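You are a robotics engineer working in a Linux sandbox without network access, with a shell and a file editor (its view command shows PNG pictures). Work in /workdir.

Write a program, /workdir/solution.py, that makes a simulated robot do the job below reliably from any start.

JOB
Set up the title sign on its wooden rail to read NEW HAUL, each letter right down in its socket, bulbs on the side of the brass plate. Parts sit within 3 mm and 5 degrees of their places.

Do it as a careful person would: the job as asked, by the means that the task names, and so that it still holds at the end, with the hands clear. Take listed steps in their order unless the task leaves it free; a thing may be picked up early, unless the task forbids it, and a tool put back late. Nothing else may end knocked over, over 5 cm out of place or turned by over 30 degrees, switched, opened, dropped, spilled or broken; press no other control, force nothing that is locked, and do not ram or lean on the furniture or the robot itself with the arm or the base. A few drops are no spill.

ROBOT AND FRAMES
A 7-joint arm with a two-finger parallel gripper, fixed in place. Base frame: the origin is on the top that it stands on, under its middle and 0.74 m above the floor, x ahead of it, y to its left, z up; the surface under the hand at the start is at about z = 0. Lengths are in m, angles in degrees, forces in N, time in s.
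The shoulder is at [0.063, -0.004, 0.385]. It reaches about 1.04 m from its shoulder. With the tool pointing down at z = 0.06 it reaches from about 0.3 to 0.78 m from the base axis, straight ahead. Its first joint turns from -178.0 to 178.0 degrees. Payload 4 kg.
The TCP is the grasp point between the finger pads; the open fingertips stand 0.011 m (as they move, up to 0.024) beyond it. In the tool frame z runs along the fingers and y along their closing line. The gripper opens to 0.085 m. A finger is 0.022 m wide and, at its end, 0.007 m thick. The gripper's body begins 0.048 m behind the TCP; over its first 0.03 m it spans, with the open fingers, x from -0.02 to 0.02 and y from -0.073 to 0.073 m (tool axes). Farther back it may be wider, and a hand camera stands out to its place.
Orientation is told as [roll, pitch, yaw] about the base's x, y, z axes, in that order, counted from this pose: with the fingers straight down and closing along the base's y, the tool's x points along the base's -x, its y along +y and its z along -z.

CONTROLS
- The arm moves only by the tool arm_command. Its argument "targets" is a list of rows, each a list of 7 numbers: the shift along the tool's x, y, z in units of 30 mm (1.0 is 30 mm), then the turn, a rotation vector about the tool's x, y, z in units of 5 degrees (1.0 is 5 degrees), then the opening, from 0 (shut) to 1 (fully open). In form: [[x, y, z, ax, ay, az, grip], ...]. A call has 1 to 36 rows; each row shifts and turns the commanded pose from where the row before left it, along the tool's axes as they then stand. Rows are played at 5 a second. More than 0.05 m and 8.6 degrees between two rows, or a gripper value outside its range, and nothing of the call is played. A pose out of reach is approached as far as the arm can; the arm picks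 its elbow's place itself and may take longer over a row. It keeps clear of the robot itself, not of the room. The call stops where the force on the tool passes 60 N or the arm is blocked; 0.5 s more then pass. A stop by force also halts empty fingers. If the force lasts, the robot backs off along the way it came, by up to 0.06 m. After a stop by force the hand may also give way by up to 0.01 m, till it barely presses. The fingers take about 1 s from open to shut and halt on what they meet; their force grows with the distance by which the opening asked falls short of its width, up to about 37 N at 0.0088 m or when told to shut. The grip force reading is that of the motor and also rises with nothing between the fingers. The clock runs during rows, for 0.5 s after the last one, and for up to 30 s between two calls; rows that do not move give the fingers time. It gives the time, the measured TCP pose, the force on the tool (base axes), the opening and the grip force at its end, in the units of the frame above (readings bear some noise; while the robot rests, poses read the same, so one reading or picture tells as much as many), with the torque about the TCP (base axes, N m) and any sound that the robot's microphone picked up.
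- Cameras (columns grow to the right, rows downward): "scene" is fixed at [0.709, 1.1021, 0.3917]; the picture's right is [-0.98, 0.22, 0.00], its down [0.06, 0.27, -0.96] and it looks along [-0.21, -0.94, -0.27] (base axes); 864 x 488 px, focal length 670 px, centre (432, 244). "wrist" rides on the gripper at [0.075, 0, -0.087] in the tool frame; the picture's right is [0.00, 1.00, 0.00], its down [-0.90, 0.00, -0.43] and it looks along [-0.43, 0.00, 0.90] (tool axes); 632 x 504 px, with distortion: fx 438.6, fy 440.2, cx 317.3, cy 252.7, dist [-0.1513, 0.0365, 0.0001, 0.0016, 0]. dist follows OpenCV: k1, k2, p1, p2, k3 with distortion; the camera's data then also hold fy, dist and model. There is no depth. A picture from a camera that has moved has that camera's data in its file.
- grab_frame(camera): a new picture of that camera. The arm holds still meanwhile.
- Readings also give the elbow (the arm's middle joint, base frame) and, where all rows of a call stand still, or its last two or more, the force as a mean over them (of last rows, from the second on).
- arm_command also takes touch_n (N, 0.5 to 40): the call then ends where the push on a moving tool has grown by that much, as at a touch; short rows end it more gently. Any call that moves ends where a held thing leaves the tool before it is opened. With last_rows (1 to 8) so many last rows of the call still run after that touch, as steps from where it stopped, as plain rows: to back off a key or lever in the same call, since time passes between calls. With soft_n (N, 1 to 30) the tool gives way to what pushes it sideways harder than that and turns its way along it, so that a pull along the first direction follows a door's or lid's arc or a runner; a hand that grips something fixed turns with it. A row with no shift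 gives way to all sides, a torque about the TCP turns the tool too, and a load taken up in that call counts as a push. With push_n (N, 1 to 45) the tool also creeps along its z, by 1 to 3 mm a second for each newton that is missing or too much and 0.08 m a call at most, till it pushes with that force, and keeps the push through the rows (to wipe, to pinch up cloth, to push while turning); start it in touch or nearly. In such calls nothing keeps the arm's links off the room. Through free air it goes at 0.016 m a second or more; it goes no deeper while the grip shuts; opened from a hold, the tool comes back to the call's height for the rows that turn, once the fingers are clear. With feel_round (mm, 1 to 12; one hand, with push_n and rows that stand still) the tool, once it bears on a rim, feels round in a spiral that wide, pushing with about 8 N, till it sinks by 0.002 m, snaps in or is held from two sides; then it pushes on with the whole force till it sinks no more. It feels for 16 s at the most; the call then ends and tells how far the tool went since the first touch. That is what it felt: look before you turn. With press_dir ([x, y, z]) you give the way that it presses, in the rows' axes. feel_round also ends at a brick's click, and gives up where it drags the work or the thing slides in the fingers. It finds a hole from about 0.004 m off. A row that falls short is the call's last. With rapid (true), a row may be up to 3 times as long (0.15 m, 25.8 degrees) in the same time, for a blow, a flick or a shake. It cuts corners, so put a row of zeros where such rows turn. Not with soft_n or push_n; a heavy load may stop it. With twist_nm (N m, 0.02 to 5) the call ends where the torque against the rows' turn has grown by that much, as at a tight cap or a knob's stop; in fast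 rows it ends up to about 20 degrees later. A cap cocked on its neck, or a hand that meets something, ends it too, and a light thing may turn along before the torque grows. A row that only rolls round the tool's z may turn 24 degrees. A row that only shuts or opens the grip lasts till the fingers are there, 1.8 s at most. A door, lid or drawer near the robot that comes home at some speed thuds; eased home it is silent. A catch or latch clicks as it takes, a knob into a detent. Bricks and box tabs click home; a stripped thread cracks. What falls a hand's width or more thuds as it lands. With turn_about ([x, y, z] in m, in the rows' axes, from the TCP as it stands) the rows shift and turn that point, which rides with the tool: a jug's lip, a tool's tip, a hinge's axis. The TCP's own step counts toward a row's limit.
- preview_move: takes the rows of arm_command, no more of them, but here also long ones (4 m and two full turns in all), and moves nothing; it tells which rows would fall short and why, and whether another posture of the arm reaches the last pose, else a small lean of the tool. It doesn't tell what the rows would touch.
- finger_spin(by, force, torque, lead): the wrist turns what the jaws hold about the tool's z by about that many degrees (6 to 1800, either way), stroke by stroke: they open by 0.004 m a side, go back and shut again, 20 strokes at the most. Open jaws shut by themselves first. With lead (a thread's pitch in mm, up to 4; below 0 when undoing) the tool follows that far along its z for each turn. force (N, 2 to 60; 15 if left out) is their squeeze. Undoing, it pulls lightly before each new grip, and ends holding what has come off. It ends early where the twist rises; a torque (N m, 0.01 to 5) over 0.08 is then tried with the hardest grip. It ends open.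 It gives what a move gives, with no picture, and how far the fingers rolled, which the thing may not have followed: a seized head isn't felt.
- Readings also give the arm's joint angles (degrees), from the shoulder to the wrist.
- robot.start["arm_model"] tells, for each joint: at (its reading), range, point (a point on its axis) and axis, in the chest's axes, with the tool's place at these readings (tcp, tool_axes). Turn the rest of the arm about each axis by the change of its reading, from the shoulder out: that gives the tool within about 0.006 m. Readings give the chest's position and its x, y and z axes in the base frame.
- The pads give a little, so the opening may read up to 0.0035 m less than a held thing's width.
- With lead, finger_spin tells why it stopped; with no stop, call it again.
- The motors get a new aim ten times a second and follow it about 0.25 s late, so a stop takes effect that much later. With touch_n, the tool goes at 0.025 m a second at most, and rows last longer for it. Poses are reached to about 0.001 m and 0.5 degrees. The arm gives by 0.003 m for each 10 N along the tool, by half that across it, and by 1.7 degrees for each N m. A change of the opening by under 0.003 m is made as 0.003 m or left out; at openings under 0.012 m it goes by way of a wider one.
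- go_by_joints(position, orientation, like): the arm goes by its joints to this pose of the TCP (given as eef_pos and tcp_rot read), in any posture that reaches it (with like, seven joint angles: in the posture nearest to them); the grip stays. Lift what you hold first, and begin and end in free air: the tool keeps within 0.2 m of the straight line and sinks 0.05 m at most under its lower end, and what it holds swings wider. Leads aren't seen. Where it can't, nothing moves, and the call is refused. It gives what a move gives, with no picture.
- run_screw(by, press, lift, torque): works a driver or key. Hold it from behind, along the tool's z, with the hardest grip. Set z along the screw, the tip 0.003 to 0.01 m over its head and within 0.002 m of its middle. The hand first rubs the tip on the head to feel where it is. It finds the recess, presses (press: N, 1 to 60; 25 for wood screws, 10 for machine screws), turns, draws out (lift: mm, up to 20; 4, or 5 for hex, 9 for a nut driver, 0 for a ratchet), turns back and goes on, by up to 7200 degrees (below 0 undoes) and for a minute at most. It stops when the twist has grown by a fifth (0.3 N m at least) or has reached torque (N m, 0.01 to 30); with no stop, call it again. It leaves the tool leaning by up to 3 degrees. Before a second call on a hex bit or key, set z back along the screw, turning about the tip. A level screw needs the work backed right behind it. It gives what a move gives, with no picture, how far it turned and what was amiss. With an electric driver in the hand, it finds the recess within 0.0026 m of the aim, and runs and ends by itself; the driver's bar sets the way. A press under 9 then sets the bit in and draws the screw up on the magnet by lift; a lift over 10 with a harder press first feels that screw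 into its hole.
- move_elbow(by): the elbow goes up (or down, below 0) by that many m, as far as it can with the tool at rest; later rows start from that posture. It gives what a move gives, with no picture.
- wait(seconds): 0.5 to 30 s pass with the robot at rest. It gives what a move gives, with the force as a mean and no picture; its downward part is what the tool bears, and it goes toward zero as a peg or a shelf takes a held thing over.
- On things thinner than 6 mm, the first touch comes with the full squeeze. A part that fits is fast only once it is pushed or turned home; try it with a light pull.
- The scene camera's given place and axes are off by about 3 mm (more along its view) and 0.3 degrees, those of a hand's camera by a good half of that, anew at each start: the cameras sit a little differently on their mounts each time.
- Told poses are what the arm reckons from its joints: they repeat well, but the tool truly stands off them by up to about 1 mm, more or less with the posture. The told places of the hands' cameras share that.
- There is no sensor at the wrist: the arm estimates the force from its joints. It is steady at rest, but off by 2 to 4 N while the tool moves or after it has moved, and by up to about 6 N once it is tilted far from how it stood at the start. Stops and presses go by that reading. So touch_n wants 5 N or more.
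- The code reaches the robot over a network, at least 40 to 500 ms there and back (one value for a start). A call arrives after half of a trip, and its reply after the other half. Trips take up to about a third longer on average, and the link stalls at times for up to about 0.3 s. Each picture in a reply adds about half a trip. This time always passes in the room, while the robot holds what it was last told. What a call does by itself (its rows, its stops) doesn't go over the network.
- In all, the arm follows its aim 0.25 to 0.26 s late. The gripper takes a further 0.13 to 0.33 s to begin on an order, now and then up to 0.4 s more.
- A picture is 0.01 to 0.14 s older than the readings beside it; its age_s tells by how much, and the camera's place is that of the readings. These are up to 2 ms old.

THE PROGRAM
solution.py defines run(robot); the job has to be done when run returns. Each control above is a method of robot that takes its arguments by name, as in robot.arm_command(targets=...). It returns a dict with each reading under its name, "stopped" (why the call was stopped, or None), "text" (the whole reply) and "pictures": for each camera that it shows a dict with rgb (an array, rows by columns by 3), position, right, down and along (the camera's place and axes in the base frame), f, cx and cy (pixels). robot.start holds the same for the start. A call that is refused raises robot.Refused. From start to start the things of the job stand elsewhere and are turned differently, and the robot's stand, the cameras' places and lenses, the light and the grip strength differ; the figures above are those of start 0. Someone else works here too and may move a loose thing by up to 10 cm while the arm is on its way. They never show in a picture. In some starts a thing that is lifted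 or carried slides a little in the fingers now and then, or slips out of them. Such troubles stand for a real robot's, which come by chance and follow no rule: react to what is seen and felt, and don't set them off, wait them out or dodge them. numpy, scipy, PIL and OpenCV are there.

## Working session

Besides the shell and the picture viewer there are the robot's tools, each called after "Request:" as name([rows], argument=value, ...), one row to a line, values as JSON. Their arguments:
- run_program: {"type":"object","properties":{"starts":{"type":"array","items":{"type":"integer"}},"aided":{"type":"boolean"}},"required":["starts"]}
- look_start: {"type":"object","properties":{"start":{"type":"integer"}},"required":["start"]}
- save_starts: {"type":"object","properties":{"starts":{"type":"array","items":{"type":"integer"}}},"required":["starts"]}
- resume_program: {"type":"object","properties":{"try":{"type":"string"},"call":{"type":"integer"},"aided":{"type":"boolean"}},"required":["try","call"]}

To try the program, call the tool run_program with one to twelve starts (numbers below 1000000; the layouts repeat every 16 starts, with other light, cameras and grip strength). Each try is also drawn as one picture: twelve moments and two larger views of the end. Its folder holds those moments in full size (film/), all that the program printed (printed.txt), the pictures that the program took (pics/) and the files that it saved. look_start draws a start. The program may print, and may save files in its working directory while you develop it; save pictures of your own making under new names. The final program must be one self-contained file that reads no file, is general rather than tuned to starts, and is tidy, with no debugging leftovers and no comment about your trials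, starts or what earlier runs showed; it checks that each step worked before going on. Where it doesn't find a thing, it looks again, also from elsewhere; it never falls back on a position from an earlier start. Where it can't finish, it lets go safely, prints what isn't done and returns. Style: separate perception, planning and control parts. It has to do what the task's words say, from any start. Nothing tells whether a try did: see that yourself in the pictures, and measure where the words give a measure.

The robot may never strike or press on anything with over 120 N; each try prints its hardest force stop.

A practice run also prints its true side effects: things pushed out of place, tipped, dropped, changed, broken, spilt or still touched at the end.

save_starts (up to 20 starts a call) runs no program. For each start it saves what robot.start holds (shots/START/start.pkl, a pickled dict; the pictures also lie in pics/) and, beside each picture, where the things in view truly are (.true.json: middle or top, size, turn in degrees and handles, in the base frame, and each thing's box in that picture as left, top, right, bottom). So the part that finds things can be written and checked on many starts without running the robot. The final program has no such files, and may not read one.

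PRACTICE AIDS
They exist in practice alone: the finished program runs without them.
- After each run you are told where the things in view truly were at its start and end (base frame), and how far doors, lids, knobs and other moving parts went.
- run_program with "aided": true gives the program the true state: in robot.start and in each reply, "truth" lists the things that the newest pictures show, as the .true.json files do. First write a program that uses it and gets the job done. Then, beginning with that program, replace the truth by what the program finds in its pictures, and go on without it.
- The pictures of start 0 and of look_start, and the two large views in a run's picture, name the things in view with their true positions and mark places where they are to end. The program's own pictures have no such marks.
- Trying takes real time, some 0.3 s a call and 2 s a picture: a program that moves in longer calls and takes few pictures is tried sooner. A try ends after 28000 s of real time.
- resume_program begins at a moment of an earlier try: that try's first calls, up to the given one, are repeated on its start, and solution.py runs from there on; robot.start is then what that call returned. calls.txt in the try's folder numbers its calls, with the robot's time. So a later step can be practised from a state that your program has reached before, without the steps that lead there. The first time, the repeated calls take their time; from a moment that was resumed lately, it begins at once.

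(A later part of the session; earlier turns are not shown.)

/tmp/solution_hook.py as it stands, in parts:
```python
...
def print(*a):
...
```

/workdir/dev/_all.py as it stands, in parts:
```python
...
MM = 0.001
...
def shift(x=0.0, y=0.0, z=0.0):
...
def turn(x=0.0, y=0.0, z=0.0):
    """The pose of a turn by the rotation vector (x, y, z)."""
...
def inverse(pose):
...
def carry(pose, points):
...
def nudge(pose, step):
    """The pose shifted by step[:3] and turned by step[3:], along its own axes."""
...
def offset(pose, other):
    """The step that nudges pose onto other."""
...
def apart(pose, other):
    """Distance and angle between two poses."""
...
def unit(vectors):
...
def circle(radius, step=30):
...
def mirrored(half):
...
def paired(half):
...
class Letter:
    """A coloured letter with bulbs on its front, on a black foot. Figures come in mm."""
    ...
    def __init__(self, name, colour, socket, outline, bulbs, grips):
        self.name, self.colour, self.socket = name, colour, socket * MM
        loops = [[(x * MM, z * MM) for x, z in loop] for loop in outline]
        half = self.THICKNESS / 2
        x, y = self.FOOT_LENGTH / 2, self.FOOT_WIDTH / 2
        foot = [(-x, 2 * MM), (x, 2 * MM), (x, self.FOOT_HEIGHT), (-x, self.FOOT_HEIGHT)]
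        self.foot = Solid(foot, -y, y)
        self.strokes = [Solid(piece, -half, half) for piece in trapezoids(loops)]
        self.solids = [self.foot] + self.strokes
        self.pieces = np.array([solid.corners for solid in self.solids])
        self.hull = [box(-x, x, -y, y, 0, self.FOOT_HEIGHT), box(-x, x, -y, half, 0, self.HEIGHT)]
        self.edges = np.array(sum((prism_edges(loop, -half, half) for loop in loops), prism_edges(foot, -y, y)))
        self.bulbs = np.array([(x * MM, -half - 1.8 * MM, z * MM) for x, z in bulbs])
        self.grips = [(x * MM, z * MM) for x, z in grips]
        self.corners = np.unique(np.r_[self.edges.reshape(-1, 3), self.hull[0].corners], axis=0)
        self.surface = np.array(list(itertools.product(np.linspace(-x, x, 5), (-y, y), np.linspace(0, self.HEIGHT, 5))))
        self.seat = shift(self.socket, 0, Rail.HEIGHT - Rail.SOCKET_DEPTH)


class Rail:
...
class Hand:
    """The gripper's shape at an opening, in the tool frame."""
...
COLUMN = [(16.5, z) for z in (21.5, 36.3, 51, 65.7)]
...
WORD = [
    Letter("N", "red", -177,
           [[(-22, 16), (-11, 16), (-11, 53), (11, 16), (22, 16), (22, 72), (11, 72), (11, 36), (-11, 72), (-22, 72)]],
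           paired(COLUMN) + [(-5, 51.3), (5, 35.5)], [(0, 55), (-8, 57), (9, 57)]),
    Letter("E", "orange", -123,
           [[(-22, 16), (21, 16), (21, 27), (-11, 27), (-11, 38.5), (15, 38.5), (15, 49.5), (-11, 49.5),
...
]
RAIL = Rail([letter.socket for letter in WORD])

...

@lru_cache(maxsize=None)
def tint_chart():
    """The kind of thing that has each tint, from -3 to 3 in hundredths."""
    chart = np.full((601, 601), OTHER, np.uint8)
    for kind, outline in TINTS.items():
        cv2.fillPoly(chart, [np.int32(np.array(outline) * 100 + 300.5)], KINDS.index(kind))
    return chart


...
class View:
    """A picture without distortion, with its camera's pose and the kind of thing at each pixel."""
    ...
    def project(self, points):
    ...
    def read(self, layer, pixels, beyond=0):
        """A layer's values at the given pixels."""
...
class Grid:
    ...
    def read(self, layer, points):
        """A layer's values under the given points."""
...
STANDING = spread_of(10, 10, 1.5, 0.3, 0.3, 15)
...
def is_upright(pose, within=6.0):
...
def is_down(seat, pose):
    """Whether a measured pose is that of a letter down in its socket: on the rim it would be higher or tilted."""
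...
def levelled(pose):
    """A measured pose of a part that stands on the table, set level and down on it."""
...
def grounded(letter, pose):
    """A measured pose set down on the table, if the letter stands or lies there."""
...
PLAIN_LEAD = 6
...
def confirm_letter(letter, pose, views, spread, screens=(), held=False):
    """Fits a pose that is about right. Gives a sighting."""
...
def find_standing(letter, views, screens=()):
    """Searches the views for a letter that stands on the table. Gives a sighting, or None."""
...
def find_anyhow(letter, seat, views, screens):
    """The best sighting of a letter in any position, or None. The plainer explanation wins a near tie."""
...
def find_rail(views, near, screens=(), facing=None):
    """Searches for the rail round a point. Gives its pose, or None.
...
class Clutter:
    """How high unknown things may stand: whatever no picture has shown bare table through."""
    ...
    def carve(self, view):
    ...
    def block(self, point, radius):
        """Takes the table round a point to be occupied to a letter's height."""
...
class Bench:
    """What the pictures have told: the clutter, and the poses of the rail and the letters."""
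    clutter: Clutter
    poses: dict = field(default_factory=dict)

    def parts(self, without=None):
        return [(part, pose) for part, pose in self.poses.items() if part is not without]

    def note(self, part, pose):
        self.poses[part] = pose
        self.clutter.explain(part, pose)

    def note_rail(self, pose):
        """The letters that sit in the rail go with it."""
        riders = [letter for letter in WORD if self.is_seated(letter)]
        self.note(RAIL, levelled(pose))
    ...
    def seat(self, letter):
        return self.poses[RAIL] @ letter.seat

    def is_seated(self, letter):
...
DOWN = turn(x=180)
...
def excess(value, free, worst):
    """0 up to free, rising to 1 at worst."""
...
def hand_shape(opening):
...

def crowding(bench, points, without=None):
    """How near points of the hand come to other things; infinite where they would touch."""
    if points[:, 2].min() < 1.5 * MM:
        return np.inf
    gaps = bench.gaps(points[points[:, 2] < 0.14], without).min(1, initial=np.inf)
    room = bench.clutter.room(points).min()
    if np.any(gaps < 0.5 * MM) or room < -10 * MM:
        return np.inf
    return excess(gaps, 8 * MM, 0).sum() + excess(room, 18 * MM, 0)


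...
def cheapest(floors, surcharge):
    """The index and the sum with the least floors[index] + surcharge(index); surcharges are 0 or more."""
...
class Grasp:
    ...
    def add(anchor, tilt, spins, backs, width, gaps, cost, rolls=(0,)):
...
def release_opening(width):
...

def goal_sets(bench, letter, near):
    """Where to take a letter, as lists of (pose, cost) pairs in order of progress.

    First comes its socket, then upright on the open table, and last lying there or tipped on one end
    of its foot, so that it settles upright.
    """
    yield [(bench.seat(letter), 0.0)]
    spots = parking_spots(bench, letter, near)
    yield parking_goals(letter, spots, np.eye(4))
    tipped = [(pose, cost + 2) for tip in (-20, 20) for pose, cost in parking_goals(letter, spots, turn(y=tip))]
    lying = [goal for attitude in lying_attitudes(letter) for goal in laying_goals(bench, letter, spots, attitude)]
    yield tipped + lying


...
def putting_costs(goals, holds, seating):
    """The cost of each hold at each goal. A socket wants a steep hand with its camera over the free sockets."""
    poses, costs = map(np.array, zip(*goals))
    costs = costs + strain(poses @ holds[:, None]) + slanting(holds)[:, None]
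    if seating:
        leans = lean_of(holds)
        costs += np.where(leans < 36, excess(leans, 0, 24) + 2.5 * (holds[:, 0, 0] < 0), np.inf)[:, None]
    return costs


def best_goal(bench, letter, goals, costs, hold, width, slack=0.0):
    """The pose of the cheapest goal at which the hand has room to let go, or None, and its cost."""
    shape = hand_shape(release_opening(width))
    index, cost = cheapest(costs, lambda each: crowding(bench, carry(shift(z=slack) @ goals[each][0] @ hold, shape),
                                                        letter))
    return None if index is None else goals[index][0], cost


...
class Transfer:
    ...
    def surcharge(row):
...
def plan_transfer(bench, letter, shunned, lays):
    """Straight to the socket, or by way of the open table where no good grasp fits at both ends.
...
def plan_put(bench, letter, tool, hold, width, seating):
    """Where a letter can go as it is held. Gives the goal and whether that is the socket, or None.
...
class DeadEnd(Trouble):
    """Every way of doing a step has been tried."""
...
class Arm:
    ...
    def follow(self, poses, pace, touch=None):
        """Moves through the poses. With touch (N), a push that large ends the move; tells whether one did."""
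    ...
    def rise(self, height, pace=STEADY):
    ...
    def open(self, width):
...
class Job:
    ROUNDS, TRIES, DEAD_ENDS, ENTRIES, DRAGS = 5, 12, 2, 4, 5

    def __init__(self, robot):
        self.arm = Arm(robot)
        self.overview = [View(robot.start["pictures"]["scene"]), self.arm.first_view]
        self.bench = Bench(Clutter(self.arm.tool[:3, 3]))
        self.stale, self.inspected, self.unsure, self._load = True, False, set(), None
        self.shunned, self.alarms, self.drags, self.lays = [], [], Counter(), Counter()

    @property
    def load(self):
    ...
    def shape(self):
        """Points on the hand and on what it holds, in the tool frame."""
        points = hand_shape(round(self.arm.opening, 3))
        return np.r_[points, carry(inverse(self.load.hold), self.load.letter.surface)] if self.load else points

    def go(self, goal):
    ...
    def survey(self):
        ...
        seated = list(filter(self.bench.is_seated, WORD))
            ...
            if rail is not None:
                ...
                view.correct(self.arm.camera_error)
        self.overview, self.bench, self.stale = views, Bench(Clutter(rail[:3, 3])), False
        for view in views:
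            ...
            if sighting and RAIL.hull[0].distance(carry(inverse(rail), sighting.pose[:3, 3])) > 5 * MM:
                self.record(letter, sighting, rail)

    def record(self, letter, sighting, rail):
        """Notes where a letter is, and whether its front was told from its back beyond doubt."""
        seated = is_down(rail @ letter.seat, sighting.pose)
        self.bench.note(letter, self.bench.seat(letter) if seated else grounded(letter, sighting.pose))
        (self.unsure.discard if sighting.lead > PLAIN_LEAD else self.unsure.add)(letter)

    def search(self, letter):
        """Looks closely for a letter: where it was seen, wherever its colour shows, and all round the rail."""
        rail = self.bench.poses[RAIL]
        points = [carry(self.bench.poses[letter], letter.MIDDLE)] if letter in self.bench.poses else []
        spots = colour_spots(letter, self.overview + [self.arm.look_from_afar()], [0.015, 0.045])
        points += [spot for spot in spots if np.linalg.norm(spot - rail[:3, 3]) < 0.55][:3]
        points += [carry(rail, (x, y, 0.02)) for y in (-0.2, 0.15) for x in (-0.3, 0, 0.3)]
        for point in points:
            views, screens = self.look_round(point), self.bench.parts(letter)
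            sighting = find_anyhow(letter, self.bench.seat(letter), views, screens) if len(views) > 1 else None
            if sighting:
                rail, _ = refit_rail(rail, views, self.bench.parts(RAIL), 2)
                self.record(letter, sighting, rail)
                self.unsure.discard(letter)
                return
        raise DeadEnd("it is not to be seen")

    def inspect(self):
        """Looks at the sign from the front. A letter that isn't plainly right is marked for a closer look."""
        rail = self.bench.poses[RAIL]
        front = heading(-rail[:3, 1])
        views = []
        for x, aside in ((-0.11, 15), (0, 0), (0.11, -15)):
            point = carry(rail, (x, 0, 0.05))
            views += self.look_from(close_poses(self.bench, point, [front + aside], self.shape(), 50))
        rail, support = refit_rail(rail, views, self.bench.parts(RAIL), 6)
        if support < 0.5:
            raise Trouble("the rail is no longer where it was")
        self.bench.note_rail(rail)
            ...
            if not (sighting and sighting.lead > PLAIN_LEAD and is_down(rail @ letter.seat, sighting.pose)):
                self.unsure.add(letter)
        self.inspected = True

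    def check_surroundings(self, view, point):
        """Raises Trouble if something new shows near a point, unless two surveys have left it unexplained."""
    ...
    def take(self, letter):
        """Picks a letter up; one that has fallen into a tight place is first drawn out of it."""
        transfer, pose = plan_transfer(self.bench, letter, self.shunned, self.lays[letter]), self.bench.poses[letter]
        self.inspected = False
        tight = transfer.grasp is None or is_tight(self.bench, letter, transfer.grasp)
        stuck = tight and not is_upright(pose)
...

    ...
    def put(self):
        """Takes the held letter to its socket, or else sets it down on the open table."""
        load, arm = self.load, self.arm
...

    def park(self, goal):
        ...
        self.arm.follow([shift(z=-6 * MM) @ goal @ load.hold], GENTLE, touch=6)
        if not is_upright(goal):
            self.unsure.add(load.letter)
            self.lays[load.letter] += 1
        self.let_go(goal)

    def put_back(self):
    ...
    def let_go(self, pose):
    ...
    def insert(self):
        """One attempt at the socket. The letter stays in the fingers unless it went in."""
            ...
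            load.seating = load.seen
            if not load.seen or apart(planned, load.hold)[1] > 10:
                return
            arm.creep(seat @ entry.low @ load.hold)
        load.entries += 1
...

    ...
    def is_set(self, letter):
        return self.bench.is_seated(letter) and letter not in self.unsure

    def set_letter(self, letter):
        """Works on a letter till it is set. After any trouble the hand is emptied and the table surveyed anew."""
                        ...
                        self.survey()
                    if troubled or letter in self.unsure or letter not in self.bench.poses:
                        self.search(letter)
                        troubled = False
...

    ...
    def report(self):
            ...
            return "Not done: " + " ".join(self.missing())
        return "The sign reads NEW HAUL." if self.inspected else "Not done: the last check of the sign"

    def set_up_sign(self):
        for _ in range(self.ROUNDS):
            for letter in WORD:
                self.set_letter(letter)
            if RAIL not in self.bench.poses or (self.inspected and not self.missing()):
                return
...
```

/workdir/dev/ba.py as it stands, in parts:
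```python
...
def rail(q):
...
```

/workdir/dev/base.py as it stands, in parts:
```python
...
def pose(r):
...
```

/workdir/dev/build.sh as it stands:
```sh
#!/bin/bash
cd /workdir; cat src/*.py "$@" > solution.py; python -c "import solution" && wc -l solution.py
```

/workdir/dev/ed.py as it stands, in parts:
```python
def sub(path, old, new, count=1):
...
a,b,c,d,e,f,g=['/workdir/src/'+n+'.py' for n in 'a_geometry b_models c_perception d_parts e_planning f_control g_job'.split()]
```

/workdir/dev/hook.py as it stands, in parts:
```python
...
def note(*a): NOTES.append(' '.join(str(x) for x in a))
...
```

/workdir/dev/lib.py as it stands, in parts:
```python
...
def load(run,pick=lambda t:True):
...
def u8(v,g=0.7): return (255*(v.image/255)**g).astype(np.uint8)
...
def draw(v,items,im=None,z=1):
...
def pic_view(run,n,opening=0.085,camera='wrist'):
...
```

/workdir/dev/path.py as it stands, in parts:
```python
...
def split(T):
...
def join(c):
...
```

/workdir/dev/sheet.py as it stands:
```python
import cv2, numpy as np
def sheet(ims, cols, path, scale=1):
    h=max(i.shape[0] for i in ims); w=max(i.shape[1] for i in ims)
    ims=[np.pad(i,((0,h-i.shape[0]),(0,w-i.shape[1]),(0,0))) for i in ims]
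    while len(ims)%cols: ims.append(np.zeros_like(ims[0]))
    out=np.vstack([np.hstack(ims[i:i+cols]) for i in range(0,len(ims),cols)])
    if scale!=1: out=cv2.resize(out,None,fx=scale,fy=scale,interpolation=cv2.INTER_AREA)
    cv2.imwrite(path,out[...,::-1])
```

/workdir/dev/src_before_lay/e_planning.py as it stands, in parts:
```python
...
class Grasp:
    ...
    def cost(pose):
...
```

View /workdir/v/sheet.png

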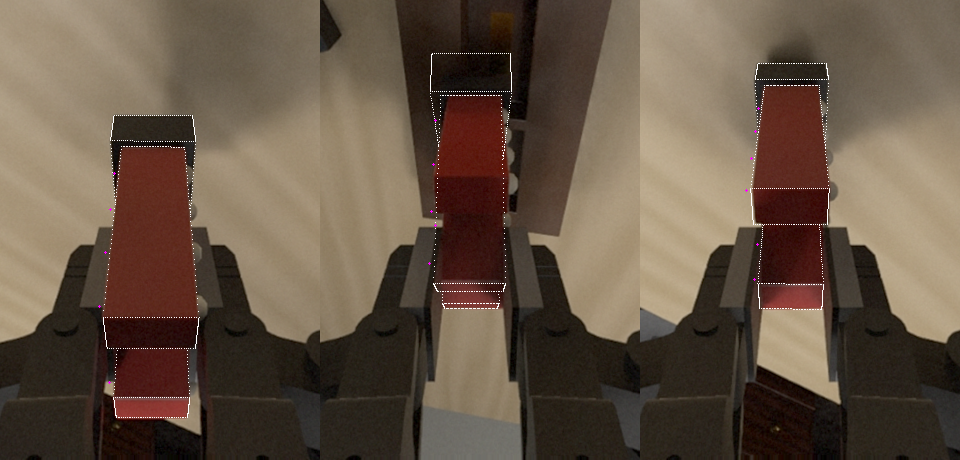

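```bash
cd /workdir && cat > dev/mface.py <<'EOF'
from lib import *
homes={'038_start89':(.449,.194),'038_start91':(.449,.194),'040_start105':(.449,.194),'038_start90':(.414,.159),'038_start92':(.414,.159),'038_start93':(.414,.159),'038_start97':(.414,.159),'038_start101':(.414,.159),'038_start100':(.378,.124),'038_start96':(.484,.23),'038_start98':(.343,.088),'038_start99':(.343,.088)}
c=[]
for run,(x,y) in homes.items():
    P=shift(x,y)@turn(z=-120); mid=carry(P,(0,-.009,.044))
    for f in glob.glob(f'runs/{run}/pics/*wrist.json'):
        p=json.load(open(f)); d=np.array(p['position'])-mid; r=np.linalg.norm(d)
        z=-d@np.array(p['along']); u=-d@np.array(p['right'])/z; w=-d@np.array(p['down'])/z
        if z>0 and abs(u)<0.55 and -0.45<w<0.1: c.append((-(unit(d)@P[:3,1])/r,run,int(f.split('/')[-1][:3]),P))
c.sort(key=lambda e:-e[0]); ims=[]
for s,run,n,P in c[:4]:
    v=pic_view(run,n); X,Z=np.meshgrid(np.arange(-30,30,1/5),np.arange(80,0,-1/5))
    uv=v.project(carry(P,np.stack([X,np.full_like(X,-9),Z],-1)*MM)).astype(np.float32)
    im=cv2.remap(u8(v),uv[...,0],uv[...,1],cv2.INTER_CUBIC)
    for x in range(-20,21,10): im[::4,(x+30)*5]=(0,255,255)
    for z in range(10,80,10): im[(80-z)*5,::4]=(0,255,255)
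    ims.append(im); print(round(s,1),run,n)
cv2.imwrite('v/sheet.png',np.hstack(ims)[...,::-1])
EOF
python dev/mface.py; sed -n '/^def levelled/,/^class Sighting/p;/^def is_upright/,/^def [a-z_]*(/p;/^def grounded/,/^def [a-z_]*(/p' src/d_parts.py | head -40; grep -n "pink\|PLAIN_LEAD\|WORD" src/[cde]*.py; cat dev/drop.py dev/ed.py
```

```text
2.9 038_start97 308
2.7 040_start105 19
2.7 038_start89 16
2.5 038_start89 329
def is_upright(pose, within=6.0):
    return pose[2, 2] > np.cos(np.radians(within))


def is_down(seat, pose):
def levelled(pose):
    """A measured pose of a part that stands on the table, set level and down on it."""
    return shift(*pose[:2, 3]) @ turn(z=heading(pose[:3, 0]))


def grounded(letter, pose):
def grounded(letter, pose):
    """A measured pose set down on the table, if the letter stands or lies there."""
    """A measured pose set down on the table, if the letter stands or lies there."""
    if is_upright(pose, 4) and abs(pose[2, 3]) < 7 * MM:
    if is_upright(pose, 4) and abs(pose[2, 3]) < 7 * MM:
        return levelled(pose)
        return levelled(pose)
    lowest = carry(pose, letter.corners)[:, 2].min()
    lowest = carry(pose, letter.corners)[:, 2].min()
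    return shift(z=-lowest) @ pose if lowest < 4 * MM else pose
    return shift(z=-lowest) @ pose if lowest < 4 * MM else pose




class Patch:
class Patch:
    """The part of a view round a point, scored for holding a letter's body or its foot."""
    """The part of a view round a point, scored for holding a letter's body or its foot."""
    DENSITY, RADIUS, SPAN = 0.7 / MM, 36, 24
    DENSITY, RADIUS, SPAN = 0.7 / MM, 36, 24


    def __init__(self, view, letter, point, held=False):
    def __init__(self, view, letter, point, held=False):
        self.view, self.letter = view, letter
        self.view, self.letter = view, letter
        self.zoom = self.DENSITY / view.scale(point)
        self.zoom = self.DENSITY / view.scale(point)
src/c_perception.py:19:    "pink": [(0.2, 0.2), (0.38, 0.09), (0.6, 0.16), (0.6, 0.3), (0.9, 0.5), (0.8, 0.7), (0.25, 0.4)],
src/d_parts.py:163:        pale = np.isin(kinds, (OTHER, KINDS.index("pink"))) & (len(showings) == 1)
src/d_parts.py:190:PLAIN_LEAD = 6
src/d_parts.py:479:        riders = [letter for letter in WORD if self.is_seated(letter)]

# ---- development hook: lets go of letters in mid-air ----
_travel = Arm.travel
DROPPED = set()
def travel(self, route, goal):
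    fr = sys._getframe(2)
    if self.holding and fr.f_code.co_name == 'insert':
        letter = fr.f_locals['load'].letter
        rng = np.random.default_rng(int(abs(self.tool[0, 3]) * 1e6) + WORD.index(letter))
        if letter not in DROPPED and len(DROPPED) < 4 and rng.random() < 0.7:
            DROPPED.add(letter)
            n = rng.integers(1, len(route) + 1)
            self.follow(route[:1], STEADY); self.follow(route[:n], STEADY)
            tilt = turn(*circle(rng.uniform(8, 22))[rng.integers(12)])
            pose = shift(*self.tool[:3, 3]) @ tilt @ shift(*-self.tool[:3, 3]) @ self.tool
            try: self.follow([within_reach(pose)], STEADY)
            except Trouble: pass
            if self.holding: self.release()
            raise Trouble('DROPPED')
    _travel(self, route, goal)
Arm.travel = travel
_wrap('plan_drag', lambda r, b, l: l.name + (' None' if r is None else ' move ' + _f(r[1] * 1e3)))
def sub(path, old, new, count=1):
    s=open(path).read(); assert s.count(old)>=1, (path, old)
    if count==1: assert s.count(old)==1, (path, old, s.count(old))
    open(path,'w').write(s.replace(old,new))
a,b,c,d,e,f,g=['/workdir/src/'+n+'.py' for n in 'a_geometry b_models c_perception d_parts e_planning f_control g_job'.split()]
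```

View /workdir/v/sheet.png

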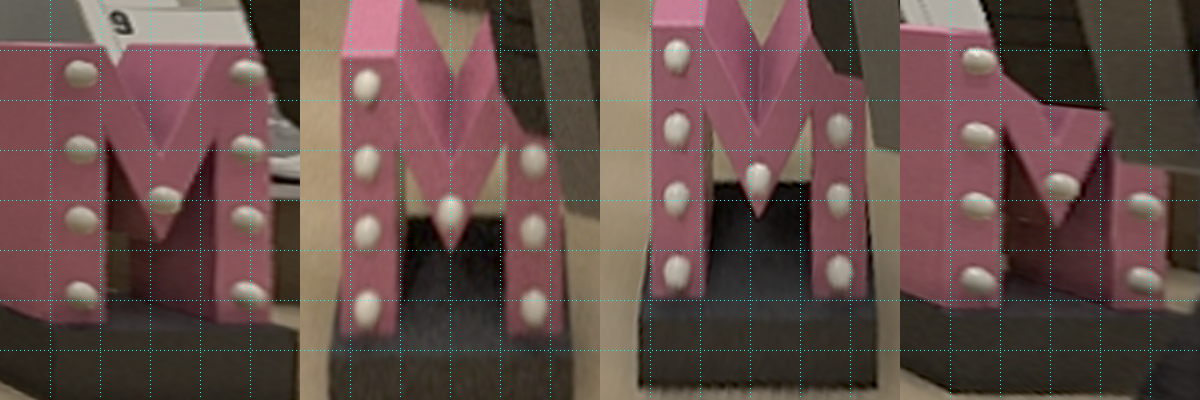

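```bash
cd /workdir && rm -rf dev/src_040 && cp -r src dev/src_040 && grep -n "\.socket\|\.seat\b" src/*.py | cut -c1-150 && cd dev && cat > edit_spare.py <<'EOF'
from ed import *
# models
sub(b, "        self.name, self.colour, self.socket = name, colour, socket * MM\n", "        self.name, self.colour = name, colour\n")
sub(b, "        self.seat = shift(self.socket, 0, Rail.HEIGHT - Rail.SOCKET_DEPTH)\n",
       "        self.seat = None if socket is None else shift(socket * MM, 0, Rail.HEIGHT - Rail.SOCKET_DEPTH)\n")
sub(b, "RAIL = Rail([letter.socket for letter in WORD])",
'''SPARE = Letter("M", "pink", None, [mirrored([(0, 32.4), (11, 53.6), (11, 16), (22, 16), (22, 72), (11, 72), (0, 49.3)])],
               paired(COLUMN + [(0, 40.2)]), [(0, 55), (-9, 57), (9, 57)])
RAIL = Rail([letter.seat[0, 3] for letter in WORD])''')
# bench
sub(d, '''    """What the pictures have told: the clutter, and the poses of the rail and the letters."""
    clutter: Clutter
''', '''    """What the pictures have told: the clutter, and the poses of the rail and the letters.

    The spare letter belongs at spare_place. It counts as clutter, save while it has to be put back there.
    """
    clutter: Clutter
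    spare_place: np.ndarray = None
''')
sub(d, "        return self.poses[RAIL] @ letter.seat\n", "        return self.spare_place if letter is SPARE else self.poses[RAIL] @ letter.seat\n")
# planning
sub(e, '''def goal_sets(bench, letter, near):''', '''def final_goals(bench, letter):
    """A letter's socket or, for the spare letter, the free spots at and next to its place, each with a cost."""
    if letter is not SPARE:
        return [(bench.seat(letter), 0.0)]
    steps = np.r_[np.zeros((1, 3)), circle(12 * MM, 60), circle(24 * MM, 45)]
    rooms = bench.room(carry(bench.spare_place, letter.surface) + steps[:, None], letter).min(1)
    return [(shift(*step) @ bench.spare_place, np.linalg.norm(step) / 0.04 + excess(room, 15 * MM, 0))
            for step, room in zip(steps, rooms) if room > 3 * MM]


def goal_sets(bench, letter, near):''')
sub(e, '''    First comes its socket, then upright on the open table, and last lying there or tipped on one end
    of its foot, so that it settles upright.
    """
    yield [(bench.seat(letter), 0.0)]
''', '''    First comes where it belongs, then upright on the open table, and last lying there or tipped on one
    end of its foot, so that it settles upright.
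    """
    yield final_goals(bench, letter)
''')
sub(e, '''    """The pose of the cheapest goal at which the hand has room to let go, or None, and its cost."""
    shape = hand_shape(release_opening(width))
''', '''    """The pose of the cheapest goal at which the hand has room, shut and as it lets go, or None, and its cost."""
    shape = np.r_[hand_shape(width), hand_shape(release_opening(width))]
''')
# job
sub(g, '''        self.stale, self.inspected, self.unsure, self._load = True, False, set(), None
''', '''        self.stale, self.inspected, self.spare_upset, self.unsure, self._load = True, False, False, set(), None
''')
sub(g, '''        """Points on the hand and on what it holds, in the tool frame."""
        points = hand_shape(round(self.arm.opening, 3))
        return np.r_[points, carry(inverse(self.load.hold), self.load.letter.surface)] if self.load else points
''', '''        """Points on the hand and on what it holds, in the tool frame. A load that wasn't seen may have slid down."""
        points = hand_shape(round(self.arm.opening, 3))
        if not self.load:
            return points
        held = carry(inverse(self.load.hold), self.load.letter.surface)
        return np.r_[points, held] if self.load.seen else np.r_[points, held, held + (0, 0, self.SLIDE)]
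''')
sub(g, '''    ROUNDS, TRIES, DEAD_ENDS, ENTRIES, DRAGS = 5, 12, 2, 4, 5
''', '''    ROUNDS, TRIES, DEAD_ENDS, ENTRIES, DRAGS = 5, 12, 2, 4, 5
    SLIDE = 30 * MM
''')
sub(g, "self.overview, self.bench, self.stale = views, Bench(Clutter(rail[:3, 3])), False",
       "self.overview, self.bench, self.stale = views, Bench(Clutter(rail[:3, 3]), self.bench.spare_place), False")
sub(g, '''                self.record(letter, sighting, rail)

    def record(self, letter, sighting, rail):
        """Notes where a letter is, and whether its front was told from its back beyond doubt."""
        seated = is_down(rail @ letter.seat, sighting.pose)
        self.bench.note(letter, self.bench.seat(letter) if seated else grounded(letter, sighting.pose))
        (self.unsure.discard if sighting.lead > PLAIN_LEAD else self.unsure.add)(letter)
''', '''                self.record(letter, sighting, rail)
        spare = find_standing(SPARE, views, screens)
        if spare and (spare.lead > PLAIN_LEAD or self.bench.spare_place is None):
            self.record(SPARE, spare, rail)
        else:
            self.check_spare(views)

    def record(self, letter, sighting, rail):
        """Notes where a letter is, and whether its front was told from its back beyond doubt."""
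        if letter is SPARE:
            self.record_spare(grounded(SPARE, sighting.pose))
        else:
            seated = is_down(rail @ letter.seat, sighting.pose)
            self.bench.note(letter, self.bench.seat(letter) if seated else grounded(letter, sighting.pose))
        (self.unsure.discard if sighting.lead > PLAIN_LEAD else self.unsure.add)(letter)

    def record_spare(self, pose):
        """The spare letter's place is where it last stood. Once knocked over, it is upset till it stands there."""
        standing = is_upright(pose) and pose[2, 3] < 7 * MM
        if standing and not self.spare_upset:
            self.bench.spare_place = levelled(pose)
        distance, angle = apart(self.bench.spare_place, pose)
        self.spare_upset = not standing or distance > 32 * MM or angle > 15
        if self.spare_upset:
            self.bench.note(SPARE, pose)
        elif self.bench.poses.pop(SPARE, None) is not None:
            self.bench.clutter.block(pose[:3, 3], 27 * MM)

    def check_spare(self, views):
        """Marks the spare letter for a closer look unless the views show it standing in its place."""
        place = self.bench.spare_place
        if place is None:
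            return
        if self.spare_upset or not confirm_letter(SPARE, place, views, STANDING, self.bench.parts()).good:
            self.unsure.add(SPARE)
''')
sub(g, '''        points = [carry(self.bench.poses[letter], letter.MIDDLE)] if letter in self.bench.poses else []
''', '''        last = self.bench.poses.get(letter, self.bench.spare_place if letter is SPARE else None)
        points = [] if last is None else [carry(last, letter.MIDDLE)]
''')
sub(g, '''                self.unsure.add(letter)
        self.inspected = True
''', '''                self.unsure.add(letter)
        self.check_spare(views)
        self.inspected = True
''')
sub(g, '''        """Picks a letter up; one that has fallen into a tight place is first drawn out of it."""
''', '''        """Picks a letter up; one that has fallen into a tight place is first drawn out of it."""
        if not final_goals(self.bench, letter):
            raise DeadEnd("its place is taken")
''')
sub(g, '''        """Takes the held letter to its socket, or else sets it down on the open table."""''',
       '''        """Takes the held letter to where it belongs, or else sets it down on the open table."""''')
sub(g, '''        if seating:
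            self.insert()
''', '''        if seating and load.letter is not SPARE:
            self.insert()
''')
sub(g, '''        if not is_upright(goal):
            self.unsure.add(load.letter)
            self.lays[load.letter] += 1
        self.let_go(goal)
''', '''        if not is_upright(goal) or load.letter is SPARE:
            self.unsure.add(load.letter)
        self.lays[load.letter] += not is_upright(goal)
        self.let_go(goal)
''')
sub(g, '''            if not load.seen or apart(planned, load.hold)[1] > 10:
                return
''', '''            distance, angle = apart(planned, load.hold)
            if not load.seen or distance > 8 * MM or angle > 10:
                return
''')
sub(g, '''        return self.bench.is_seated(letter) and letter not in self.unsure
''', '''        in_place = not self.spare_upset if letter is SPARE else self.bench.is_seated(letter)
        return in_place and letter not in self.unsure
''')
sub(g, '''                    if troubled or letter in self.unsure or letter not in self.bench.poses:
''', '''                    lost = letter not in self.bench.poses and not self.is_set(letter)
                    if troubled or lost or letter in self.unsure:
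''')
sub(g, '''            for letter in WORD:
                self.set_letter(letter)
            if RAIL not in''', '''            spare_waits = False
            for letter in WORD:
                self.set_letter(letter)
                if not self.is_set(SPARE) and (not spare_waits or letter is WORD[-1]):
                    self.set_letter(SPARE)
                    spare_waits = not self.is_set(SPARE)
            if RAIL not in''')
sub(g, '''    def set_up_sign(self):
''', '''    def set_up_sign(self):
        """Sets the letters in turn. The spare letter, if knocked over, is stood up at once or else after the last."""
''')
sub(g, '''        return "The sign reads NEW HAUL." if self.inspected else "Not done: the last check of the sign"
''', '''        if not self.inspected:
            return "Not done: the last check of the sign"
        return "The sign reads NEW HAUL." + ("" if self.is_set(SPARE) else " Not done: the spare M may be out of place")
''')
EOF
python edit_spare.py && cd .. && dev/build.sh dev/hook.py && awk 'length>120' src/*.py; ls shots | wc -l
```

```text
src/b_models.py:22:        self.name, self.colour, self.socket = name, colour, socket * MM
src/b_models.py:37:        self.seat = shift(self.socket, 0, Rail.HEIGHT - Rail.SOCKET_DEPTH)
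src/b_models.py:111:RAIL = Rail([letter.socket for letter in WORD])
src/d_parts.py:482:            self.note(letter, self.seat(letter))
src/d_parts.py:485:        return self.poses[RAIL] @ letter.seat
src/d_parts.py:488:        return RAIL in self.poses and letter in self.poses and np.allclose(self.poses[letter], self.seat(letter))
src/e_planning.py:285:    yield [(bench.seat(letter), 0.0)]
src/e_planning.py:450:    tools = np.array([bench.seat(letter) @ entry.inside @ hold for entry in entries])
src/g_job.py:105:            self.bench.note(letter, self.bench.seat(letter))
src/g_job.py:112:        seated = is_down(rail @ letter.seat, sighting.pose)
src/g_job.py:113:        self.bench.note(letter, self.bench.seat(letter) if seated else grounded(letter, sighting.pose))
src/g_job.py:125:            sighting = find_anyhow(letter, self.bench.seat(letter), views, screens) if len(views) > 1 else None
src/g_job.py:146:            sighting = find_at_socket(letter, rail @ letter.seat, views, self.bench.parts(letter))
src/g_job.py:147:            if not (sighting and sighting.lead > PLAIN_LEAD and is_down(rail @ letter.seat, sighting.pose)):
src/g_job.py:257:        return rail @ self.load.letter.seat
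src/g_job.py:263:        self.go(plan_standoff(self.bench, self.bench.seat(load.letter) @ entry.low @ planned, self.shape()))
src/g_job.py:276:            self.let_go(self.bench.seat(load.letter))
2152 solution.py
SPARE = Letter("M", "pink", None, [mirrored([(0, 32.4), (11, 53.6), (11, 16), (22, 16), (22, 72), (11, 72), (0, 49.3)])],
196
```

```bash
cd /workdir/dev && python - <<'EOF'
from ed import *
sub(b, '''SPARE = Letter("M", "pink", None, [mirrored([(0, 32.4), (11, 53.6), (11, 16), (22, 16), (22, 72), (11, 72), (0, 49.3)])],
''', '''SPARE = Letter("M", "pink", None,
               [mirrored([(0, 32.4), (11, 53.6), (11, 16), (22, 16), (22, 72), (11, 72), (0, 49.3)])],
''')
sub(g, "        if standing and not self.spare_upset:\n", "        if self.bench.spare_place is None or (standing and not self.spare_upset):\n")
EOF
cd .. && cat > dev/mtest.py <<'EOF'
from lib import *
from multiprocessing import Pool
U=np.array([1e3,1e3,1e3,1,1,1])
def views(run,ns,o=0.085):
    first=pic_view(run,0); out=[]
    for n in ns:
        p=json.load(open(f'runs/{run}/pics/{n:03d}_wrist.json')); p['rgb']=cv2.imread(f'runs/{run}/pics/{n:03d}_wrist.png')[...,::-1].copy()
        out.append(View(p,pic_view(run,n).tool,o,like=first))
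    return out
def one(run):
    ns=[int(f.split('/')[-1][:3]) for f in sorted(glob.glob(f'runs/{run}/pics/*wrist.json'))][1:]
    t=time.time(); s=find_standing(SPARE,views(run,ns[:3]))
    if not s: return run+' NONE'
    c=confirm_letter(SPARE,levelled(s.pose),views(run,ns[-3:],0.03),STANDING)
    return '%s %s ov %.2f sup %.2f lead %.0f | end %s ov %.2f sup %.2f shown %.1f'%(run[4:],(offset(np.eye(4),s.pose)*U).round(0)[[0,1,2,5]],s.overlap,s.support,s.lead,c.good,c.overlap,c.support,c.shown)
if __name__=='__main__':
    runs=sorted(r[5:] for r in glob.glob('runs/038_*')+glob.glob('runs/040_*'))+['035_start75','035_start69']
    with Pool(6) as p: print('\n'.join(p.map(one,runs)))
    run='040_start103'; place=shift(.484,.23)@turn(z=-120); rail=shift(.622,.226)@turn(z=-135)
    v=views(run,(38,42,46)); print('survey',find_standing(SPARE,v),confirm_letter(SPARE,place,v,STANDING).good)
    v=views(run,(50,54,58)); s=find_anyhow(SPARE,place,v,[(RAIL,rail)]); print((offset(place,s.pose)*U).round(0),s.overlap,s.support,s.lead)
    cv2.imwrite('v/sheet.png',np.hstack([draw(x,[(SPARE,s.pose)])[60:460,130:560] for x in v])[...,::-1])
EOF
OMP_NUM_THREADS=1 python dev/mtest.py
```

```text
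start100 [ 378.  124.   -2. -120.] ov 0.96 sup 0.96 lead 10 | end True ov 0.99 sup 0.96 shown 2.5
start101 [ 414.  160.    0. -120.] ov 0.97 sup 0.97 lead 15 | end True ov 0.92 sup 0.62 shown 2.7
start89 [ 451.  194.    1. -120.] ov 0.96 sup 0.99 lead 12 | end True ov 0.99 sup 0.92 shown 2.4
start90 [ 412.  160.   -3. -120.] ov 0.96 sup 0.93 lead 15 | end True ov 0.99 sup 0.89 shown 2.8
start91 [ 449.  193.    0. -120.] ov 0.96 sup 0.96 lead 12 | end True ov 0.99 sup 0.94 shown 2.5
start92 [ 413.  160.   -1. -120.] ov 0.96 sup 0.96 lead 15 | end True ov 0.99 sup 0.92 shown 2.5
start93 [ 414.  162.   -0. -120.] ov 0.90 sup 0.82 lead 13 | end False ov 0.75 sup 0.41 shown 2.6
start94 [ 378.  123.   -2. -120.] ov 0.95 sup 0.97 lead 15 | end True ov 0.94 sup 0.71 shown 2.4
start96 [ 483.  229.   -0. -120.] ov 0.96 sup 0.99 lead 15 | end True ov 0.99 sup 0.95 shown 2.1
start97 [ 413.  160.   -1. -120.] ov 0.96 sup 0.99 lead 11 | end True ov 0.99 sup 0.94 shown 2.5
start98 [ 342.   87.   -4. -120.] ov 0.95 sup 0.96 lead 11 | end True ov 0.98 sup 0.89 shown 2.1
start99 [ 341.   88.   -1. -120.] ov 0.95 sup 0.97 lead 15 | end True ov 0.99 sup 0.92 shown 2.1
start102 [ 377.  123.   -1. -120.] ov 0.96 sup 0.98 lead 12 | end True ov 0.99 sup 0.93 shown 2.6
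start103 [ 484.  230.   -2. -120.] ov 0.95 sup 0.97 lead 14 | end False ov 0.34 sup 0.30 shown 2.8
start104 [ 415.  159.   -2. -120.] ov 0.96 sup 0.95 lead 18 | end True ov 0.98 sup 0.91 shown 2.6
start105 [ 448.  194.   -2. -120.] ov 0.96 sup 0.99 lead 15 | end True ov 0.99 sup 0.90 shown 2.4
start106 [ 413.  160.   -2. -120.] ov 0.97 sup 0.95 lead 15 | end True ov 0.99 sup 0.92 shown 2.9
start107 [ 449.  194.    1. -120.] ov 0.95 sup 0.99 lead 12 | end True ov 0.99 sup 0.94 shown 2.6
start108 [ 413.  158.   -5. -120.] ov 0.96 sup 0.92 lead 14 | end True ov 0.99 sup 0.92 shown 2.5
start109 [ 415.  161.    0. -120.] ov 0.90 sup 0.91 lead 11 | end True ov 0.91 sup 0.76 shown 2.6
start110 [ 376.  124.   -4. -120.] ov 0.98 sup 0.93 lead 14 | end True ov 0.99 sup 0.93 shown 2.4
start112 [ 485.  231.    1. -120.] ov 0.96 sup 0.95 lead 12 | end True ov 0.99 sup 0.93 shown 2.1
start113 [ 414.  158.    0. -120.] ov 0.99 sup 0.90 lead 14 | end True ov 0.99 sup 0.89 shown 2.5
start143 [180. 406.   3. -75.] ov 0.91 sup 0.94 lead 13 | end True ov 0.94 sup 0.77 shown 2.5
start75 [ 449.  194.   -0. -120.] ov 0.95 sup 0.96 lead 14 | end True ov 0.99 sup 0.92 shown 2.6
start69 [ 415.  159.   -2. -120.] ov 0.96 sup 0.99 lead 13 | end True ov 0.99 sup 0.91 shown 2.6
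survey None False
[-12.  12.  11. -63.   8. -13.] 0.9711646063887331 0.8762886597938144 29.543441489449528
```

View /workdir/v/sheet.png

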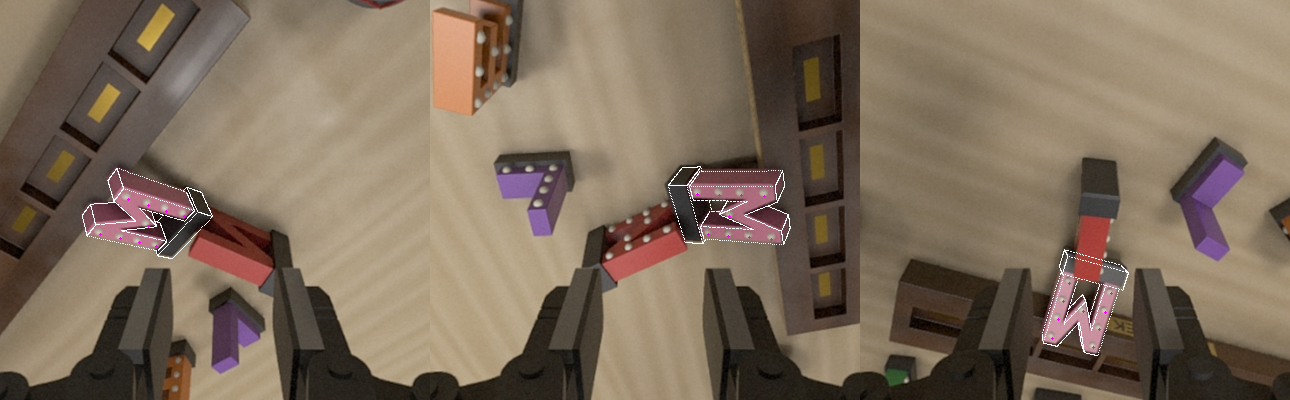

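```bash
cd /workdir && cat > dev/ptest.py <<'EOF'
from lib import *
import _all
from multiprocessing import Pool
U=np.array([1e3,1e3,1e3,1,1,1])
new=_all.best_goal
def old(bench, letter, goals, costs, hold, width, slack=0.0):
    shape = hand_shape(release_opening(width))
    index, cost = cheapest(costs, lambda each: crowding(bench, carry(shift(z=slack) @ goals[each][0] @ hold, shape), letter))
    return None if index is None else goals[index][0], cost
def one(run):
    ns=[int(f.split('/')[-1][:3]) for f in sorted(glob.glob(f'runs/{run}/pics/*wrist.json'))][1:4]
    vs=[pic_view(run,n) for n in ns]; st={l:find_standing(l,vs) for l in WORD}; scr=[(l,s.pose) for l,s in st.items() if s]
    rail=find_rail(vs,np.median([p[:3,3] for _,p in scr],0),scr); B=Bench(Clutter(rail[:3,3]))
    for v in vs: B.clutter.carve(v)
    B.note(RAIL,levelled(rail))
    for l,p in scr: B.note(l,levelled(p))
    out=[]
    for l,_ in scr:
        r=[]
        for f in (old,new):
            _all.best_goal=f; r.append(plan_transfer(B,l,[],0))
        if r[0].seating!=r[1].seating or not np.allclose(r[0].grasp.hold,r[1].grasp.hold):
            out.append(l.name+' '+' -> '.join('%s%.1f %s'%('S' if t.seating else 'P',t.cost,(offset(DOWN,t.grasp.hold)*U).round(0)[[0,2,4]].astype(int).tolist()) for t in r))
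        B.note(l,B.seat(l))
    return run[4:]+': '+'; '.join(out)
if __name__=='__main__':
    runs=sorted(r[5:] for r in glob.glob('runs/038_*'))+['040_start102','040_start103','040_start104','040_start143']
    with Pool(6) as p: print('\n'.join(p.map(one,runs)))
EOF
sleep 5; OMP_NUM_THREADS=1 python dev/ptest.py
```

```text
multiprocessing.pool.RemoteTraceback: 
"""
Traceback (most recent call last):
  File "/workdir/dev/ptest.py", line 22, in one
    if r[0].seating!=r[1].seating or not np.allclose(r[0].grasp.hold,r[1].grasp.hold):
                                                     ^^^^^^^^^^^^^^^
AttributeError: 'NoneType' object has no attribute 'hold'
"""

The above exception was the direct cause of the following exception:

Traceback (most recent call last):
  File "/workdir/dev/ptest.py", line 28, in <module>
    with Pool(6) as p: print('\n'.join(p.map(one,runs)))
                                       ~~~~~^^^^^^^^^^
AttributeError: 'NoneType' object has no attribute 'hold'
```

```bash
cd /workdir && python - <<'EOF'
s=open('dev/ptest.py').read()
s=s.replace("        if r[0].seating!=","        if r[0].grasp is None or r[1].grasp is None: out.append(l.name+' none %s %s at %s'%(r[0].grasp is None,r[1].grasp is None,B.poses[l][:2,3].round(2)))\n        elif r[0].seating!=")
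s=s.replace("vs=[pic_view(run,n) for n in ns];","vs=views(run,ns);").replace("import _all\n","import _all\nfrom mtest import views\n")
open('dev/ptest.py','w').write(s)
EOF
OMP_NUM_THREADS=1 python dev/ptest.py
```

```text
start100: L S0.6 [-12, -55, 10] -> S1.1 [-13, -62, 5]
start101: A S4.3 [-8, -62, 15] -> S4.4 [-10, -69, 15]; L S0.5 [-12, -55, 10] -> S0.8 [-13, -62, 5]
start89: U S0.3 [-12, -55, 0] -> S0.4 [-12, -62, 0]; L S0.3 [-12, -55, 5] -> S0.5 [-12, -62, 0]
start90: L S0.8 [-12, -55, 10] -> S1.1 [-13, -62, 5]
start91: L S0.7 [-12, -55, 5] -> S0.8 [-12, -62, 0]
start92: U S0.6 [-12, -55, 10] -> S0.8 [11, -62, 10]; L S0.7 [-12, -55, 5] -> S0.9 [-12, -62, 0]
start93: L S0.5 [-12, -55, 10] -> S0.8 [-13, -62, 5]
start94: L S0.6 [-12, -55, 10] -> S1.1 [-13, -62, 5]
start96: 
start97: U S0.3 [-12, -55, 5] -> S0.3 [12, -55, 10]; L S0.5 [-12, -55, 5] -> S0.8 [-13, -62, 5]
start98: L S1.2 [-12, -55, 10] -> S1.7 [-13, -62, 10]
start99: H none True True at [ 0.4  -0.11]; L S1.2 [-12, -55, 10] -> S1.6 [-13, -62, 5]
start102: L S0.7 [-12, -55, 10] -> S1.3 [-13, -62, 5]
start103: L S0.3 [-12, -55, 0] -> S0.4 [-12, -62, 0]
start104: L S0.5 [-12, -55, 10] -> S0.9 [-13, -62, 5]
start143: L S0.6 [-12, -55, 5] -> S0.7 [-12, -62, 0]
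```

```bash
cd /workdir/dev && python - <<'EOF'
from ed import *
sub(e, '''    shape = np.r_[hand_shape(width), hand_shape(release_opening(width))]
    index, cost = cheapest(costs, lambda each: crowding(bench, carry(shift(z=slack) @ goals[each][0] @ hold, shape),
                                                        letter))
''', '''    def surcharge(each):
        tool = shift(z=slack) @ goals[each][0] @ hold
        if crowding(bench, carry(tool, hand_shape(width)), letter) == np.inf:
            return np.inf
        return crowding(bench, carry(tool, hand_shape(release_opening(width))), letter)

    index, cost = cheapest(costs, surcharge)
''')
EOF
cd .. && OMP_NUM_THREADS=1 python dev/ptest.py | grep -v ": $"; cat > dev/chk.py <<'EOF'
from lib import *
L=WORD[-1]; B=Bench(Clutter(np.array([.55,.15,0]))); B.clutter.levels[:]=0
B.note(RAIL,shift(.55,.15)@turn(z=-135))
for l in WORD[:-1]: B.note(l,B.seat(l))
for x,z,p in ((-29.2,-78,31.8),(-24,-79,32),(-12,-55,10),(-14,-70,10),(-15,-78,10)):
    hold=nudge(DOWN,np.array([x*MM,0,z*MM,0,p,0])); print(x,z,p,plan_put(B,L,B.seat(L)@hold,hold,0.018,True)[1])
EOF
python dev/chk.py
cat > dev/knock.py <<'EOF'


# ---- development hook: topples the spare letter with the shut fingertips ----
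_set_letter = Job.set_letter
KNOCKED = []
def set_letter(self, letter):
    if self.bench.spare_place is not None and not KNOCKED and not self.load and letter is not SPARE:
        rng = np.random.default_rng(int(abs(self.arm.first_view.level) * 1e3))
        if letter is WORD[rng.integers(1, 7)]:
            KNOCKED.append(1)
            side = rng.choice([1, 1, -1]); x = rng.uniform(-14, 14) * MM
            place = self.bench.spare_place
            def at(y, z): return place @ shift(x, y, z) @ turn(z=90 if self.arm.wrist_angle > 999 else 0) @ DOWN @ shift(z=-Hand(0).tip)
            try:
                self.go(at(-side * 0.028, 0.12)); self.arm.open(0)
                self.arm.follow([at(-side * 0.028, 0.063), at(side * 0.014, 0.066)], (14 * MM, 3))
                self.arm.rise(0.08); self.arm.open(0.04)
            except Trouble as t:
                print('knock:', t)
            print('KNOCKED side', side, 'before', letter.name)
            self.stale = True
    _set_letter(self, letter)
Job.set_letter = set_letter
EOF
dev/build.sh dev/hook.py dev/knock.py
```

```text
start100: L S0.6 [-12, -55, 10] -> S0.9 [-13, -62, 10]
start101: A S4.3 [-8, -62, 15] -> S4.4 [-10, -69, 15]; L S0.5 [-12, -55, 10] -> S0.8 [-13, -62, 5]
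start89: U S0.3 [-12, -55, 0] -> S0.3 [-12, -62, 0]; L S0.3 [-12, -55, 5] -> S0.5 [-12, -62, 0]
start90: L S0.8 [-12, -55, 10] -> S1.0 [-13, -62, 10]
start91: L S0.7 [-12, -55, 5] -> S0.8 [-12, -62, 0]
start92: U S0.6 [-12, -55, 10] -> S0.8 [11, -62, 10]; L S0.7 [-12, -55, 5] -> S0.9 [-13, -62, 5]
start93: L S0.5 [-12, -55, 10] -> S0.7 [-13, -62, 5]
start94: L S0.6 [-12, -55, 10] -> S0.9 [-13, -62, 10]
start97: U S0.3 [-12, -55, 5] -> S0.3 [12, -55, 10]; L S0.5 [-12, -55, 5] -> S0.7 [-13, -62, 5]
start98: L S1.2 [-12, -55, 10] -> S1.4 [-13, -62, 10]
start99: H none True True at [ 0.4  -0.11]; L S1.2 [-12, -55, 10] -> S1.4 [-13, -62, 10]
start102: L S0.7 [-12, -55, 10] -> S1.0 [-13, -62, 10]
start103: L S0.3 [-12, -55, 0] -> S0.3 [-12, -62, 0]
start104: L S0.5 [-12, -55, 10] -> S0.8 [-13, -62, 5]
start143: L S0.6 [-12, -55, 5] -> S0.6 [-12, -62, 0]
-29.2 -78 31.8 False
-24 -79 32 False
-12 -55 10 False
-14 -70 10 True
-15 -78 10 True
2180 solution.py
```

```bash
cd /workdir/dev && python - <<'EOF'
from ed import *
sub(e, "        if crowding(bench, carry(tool, hand_shape(width)), letter) == np.inf:\n", "        if crowding(bench, carry(tool, pad_shape(width)), letter) == np.inf:\n")
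sub(e, '''def crowding(bench''', '''@lru_cache(maxsize=None)
def pad_shape(opening):
    """Points along the edges of the two pads."""
    ends = Hand(opening).pieces[:2].reshape(4, 4, 3)
    return np.linspace(ends, np.roll(ends, 1, axis=1), 8).reshape(-1, 3)


def crowding(bench''')
sub(e, "at which the hand has room, shut and as it lets go, or None, and its cost.", "at which the pads fit and the hand has room to let go, or None, and its cost.")
EOF
cd .. && OMP_NUM_THREADS=1 python dev/ptest.py | grep -v ": $"; python dev/chk.py; awk 'length>120' src/*.py; dev/build.sh dev/hook.py dev/knock.py
```

```text
start99: H none True True at [ 0.4  -0.11]
-29.2 -78 31.8 False
-24 -79 32 False
-12 -55 10 True
-14 -70 10 True
-15 -78 10 True
2187 solution.py
```

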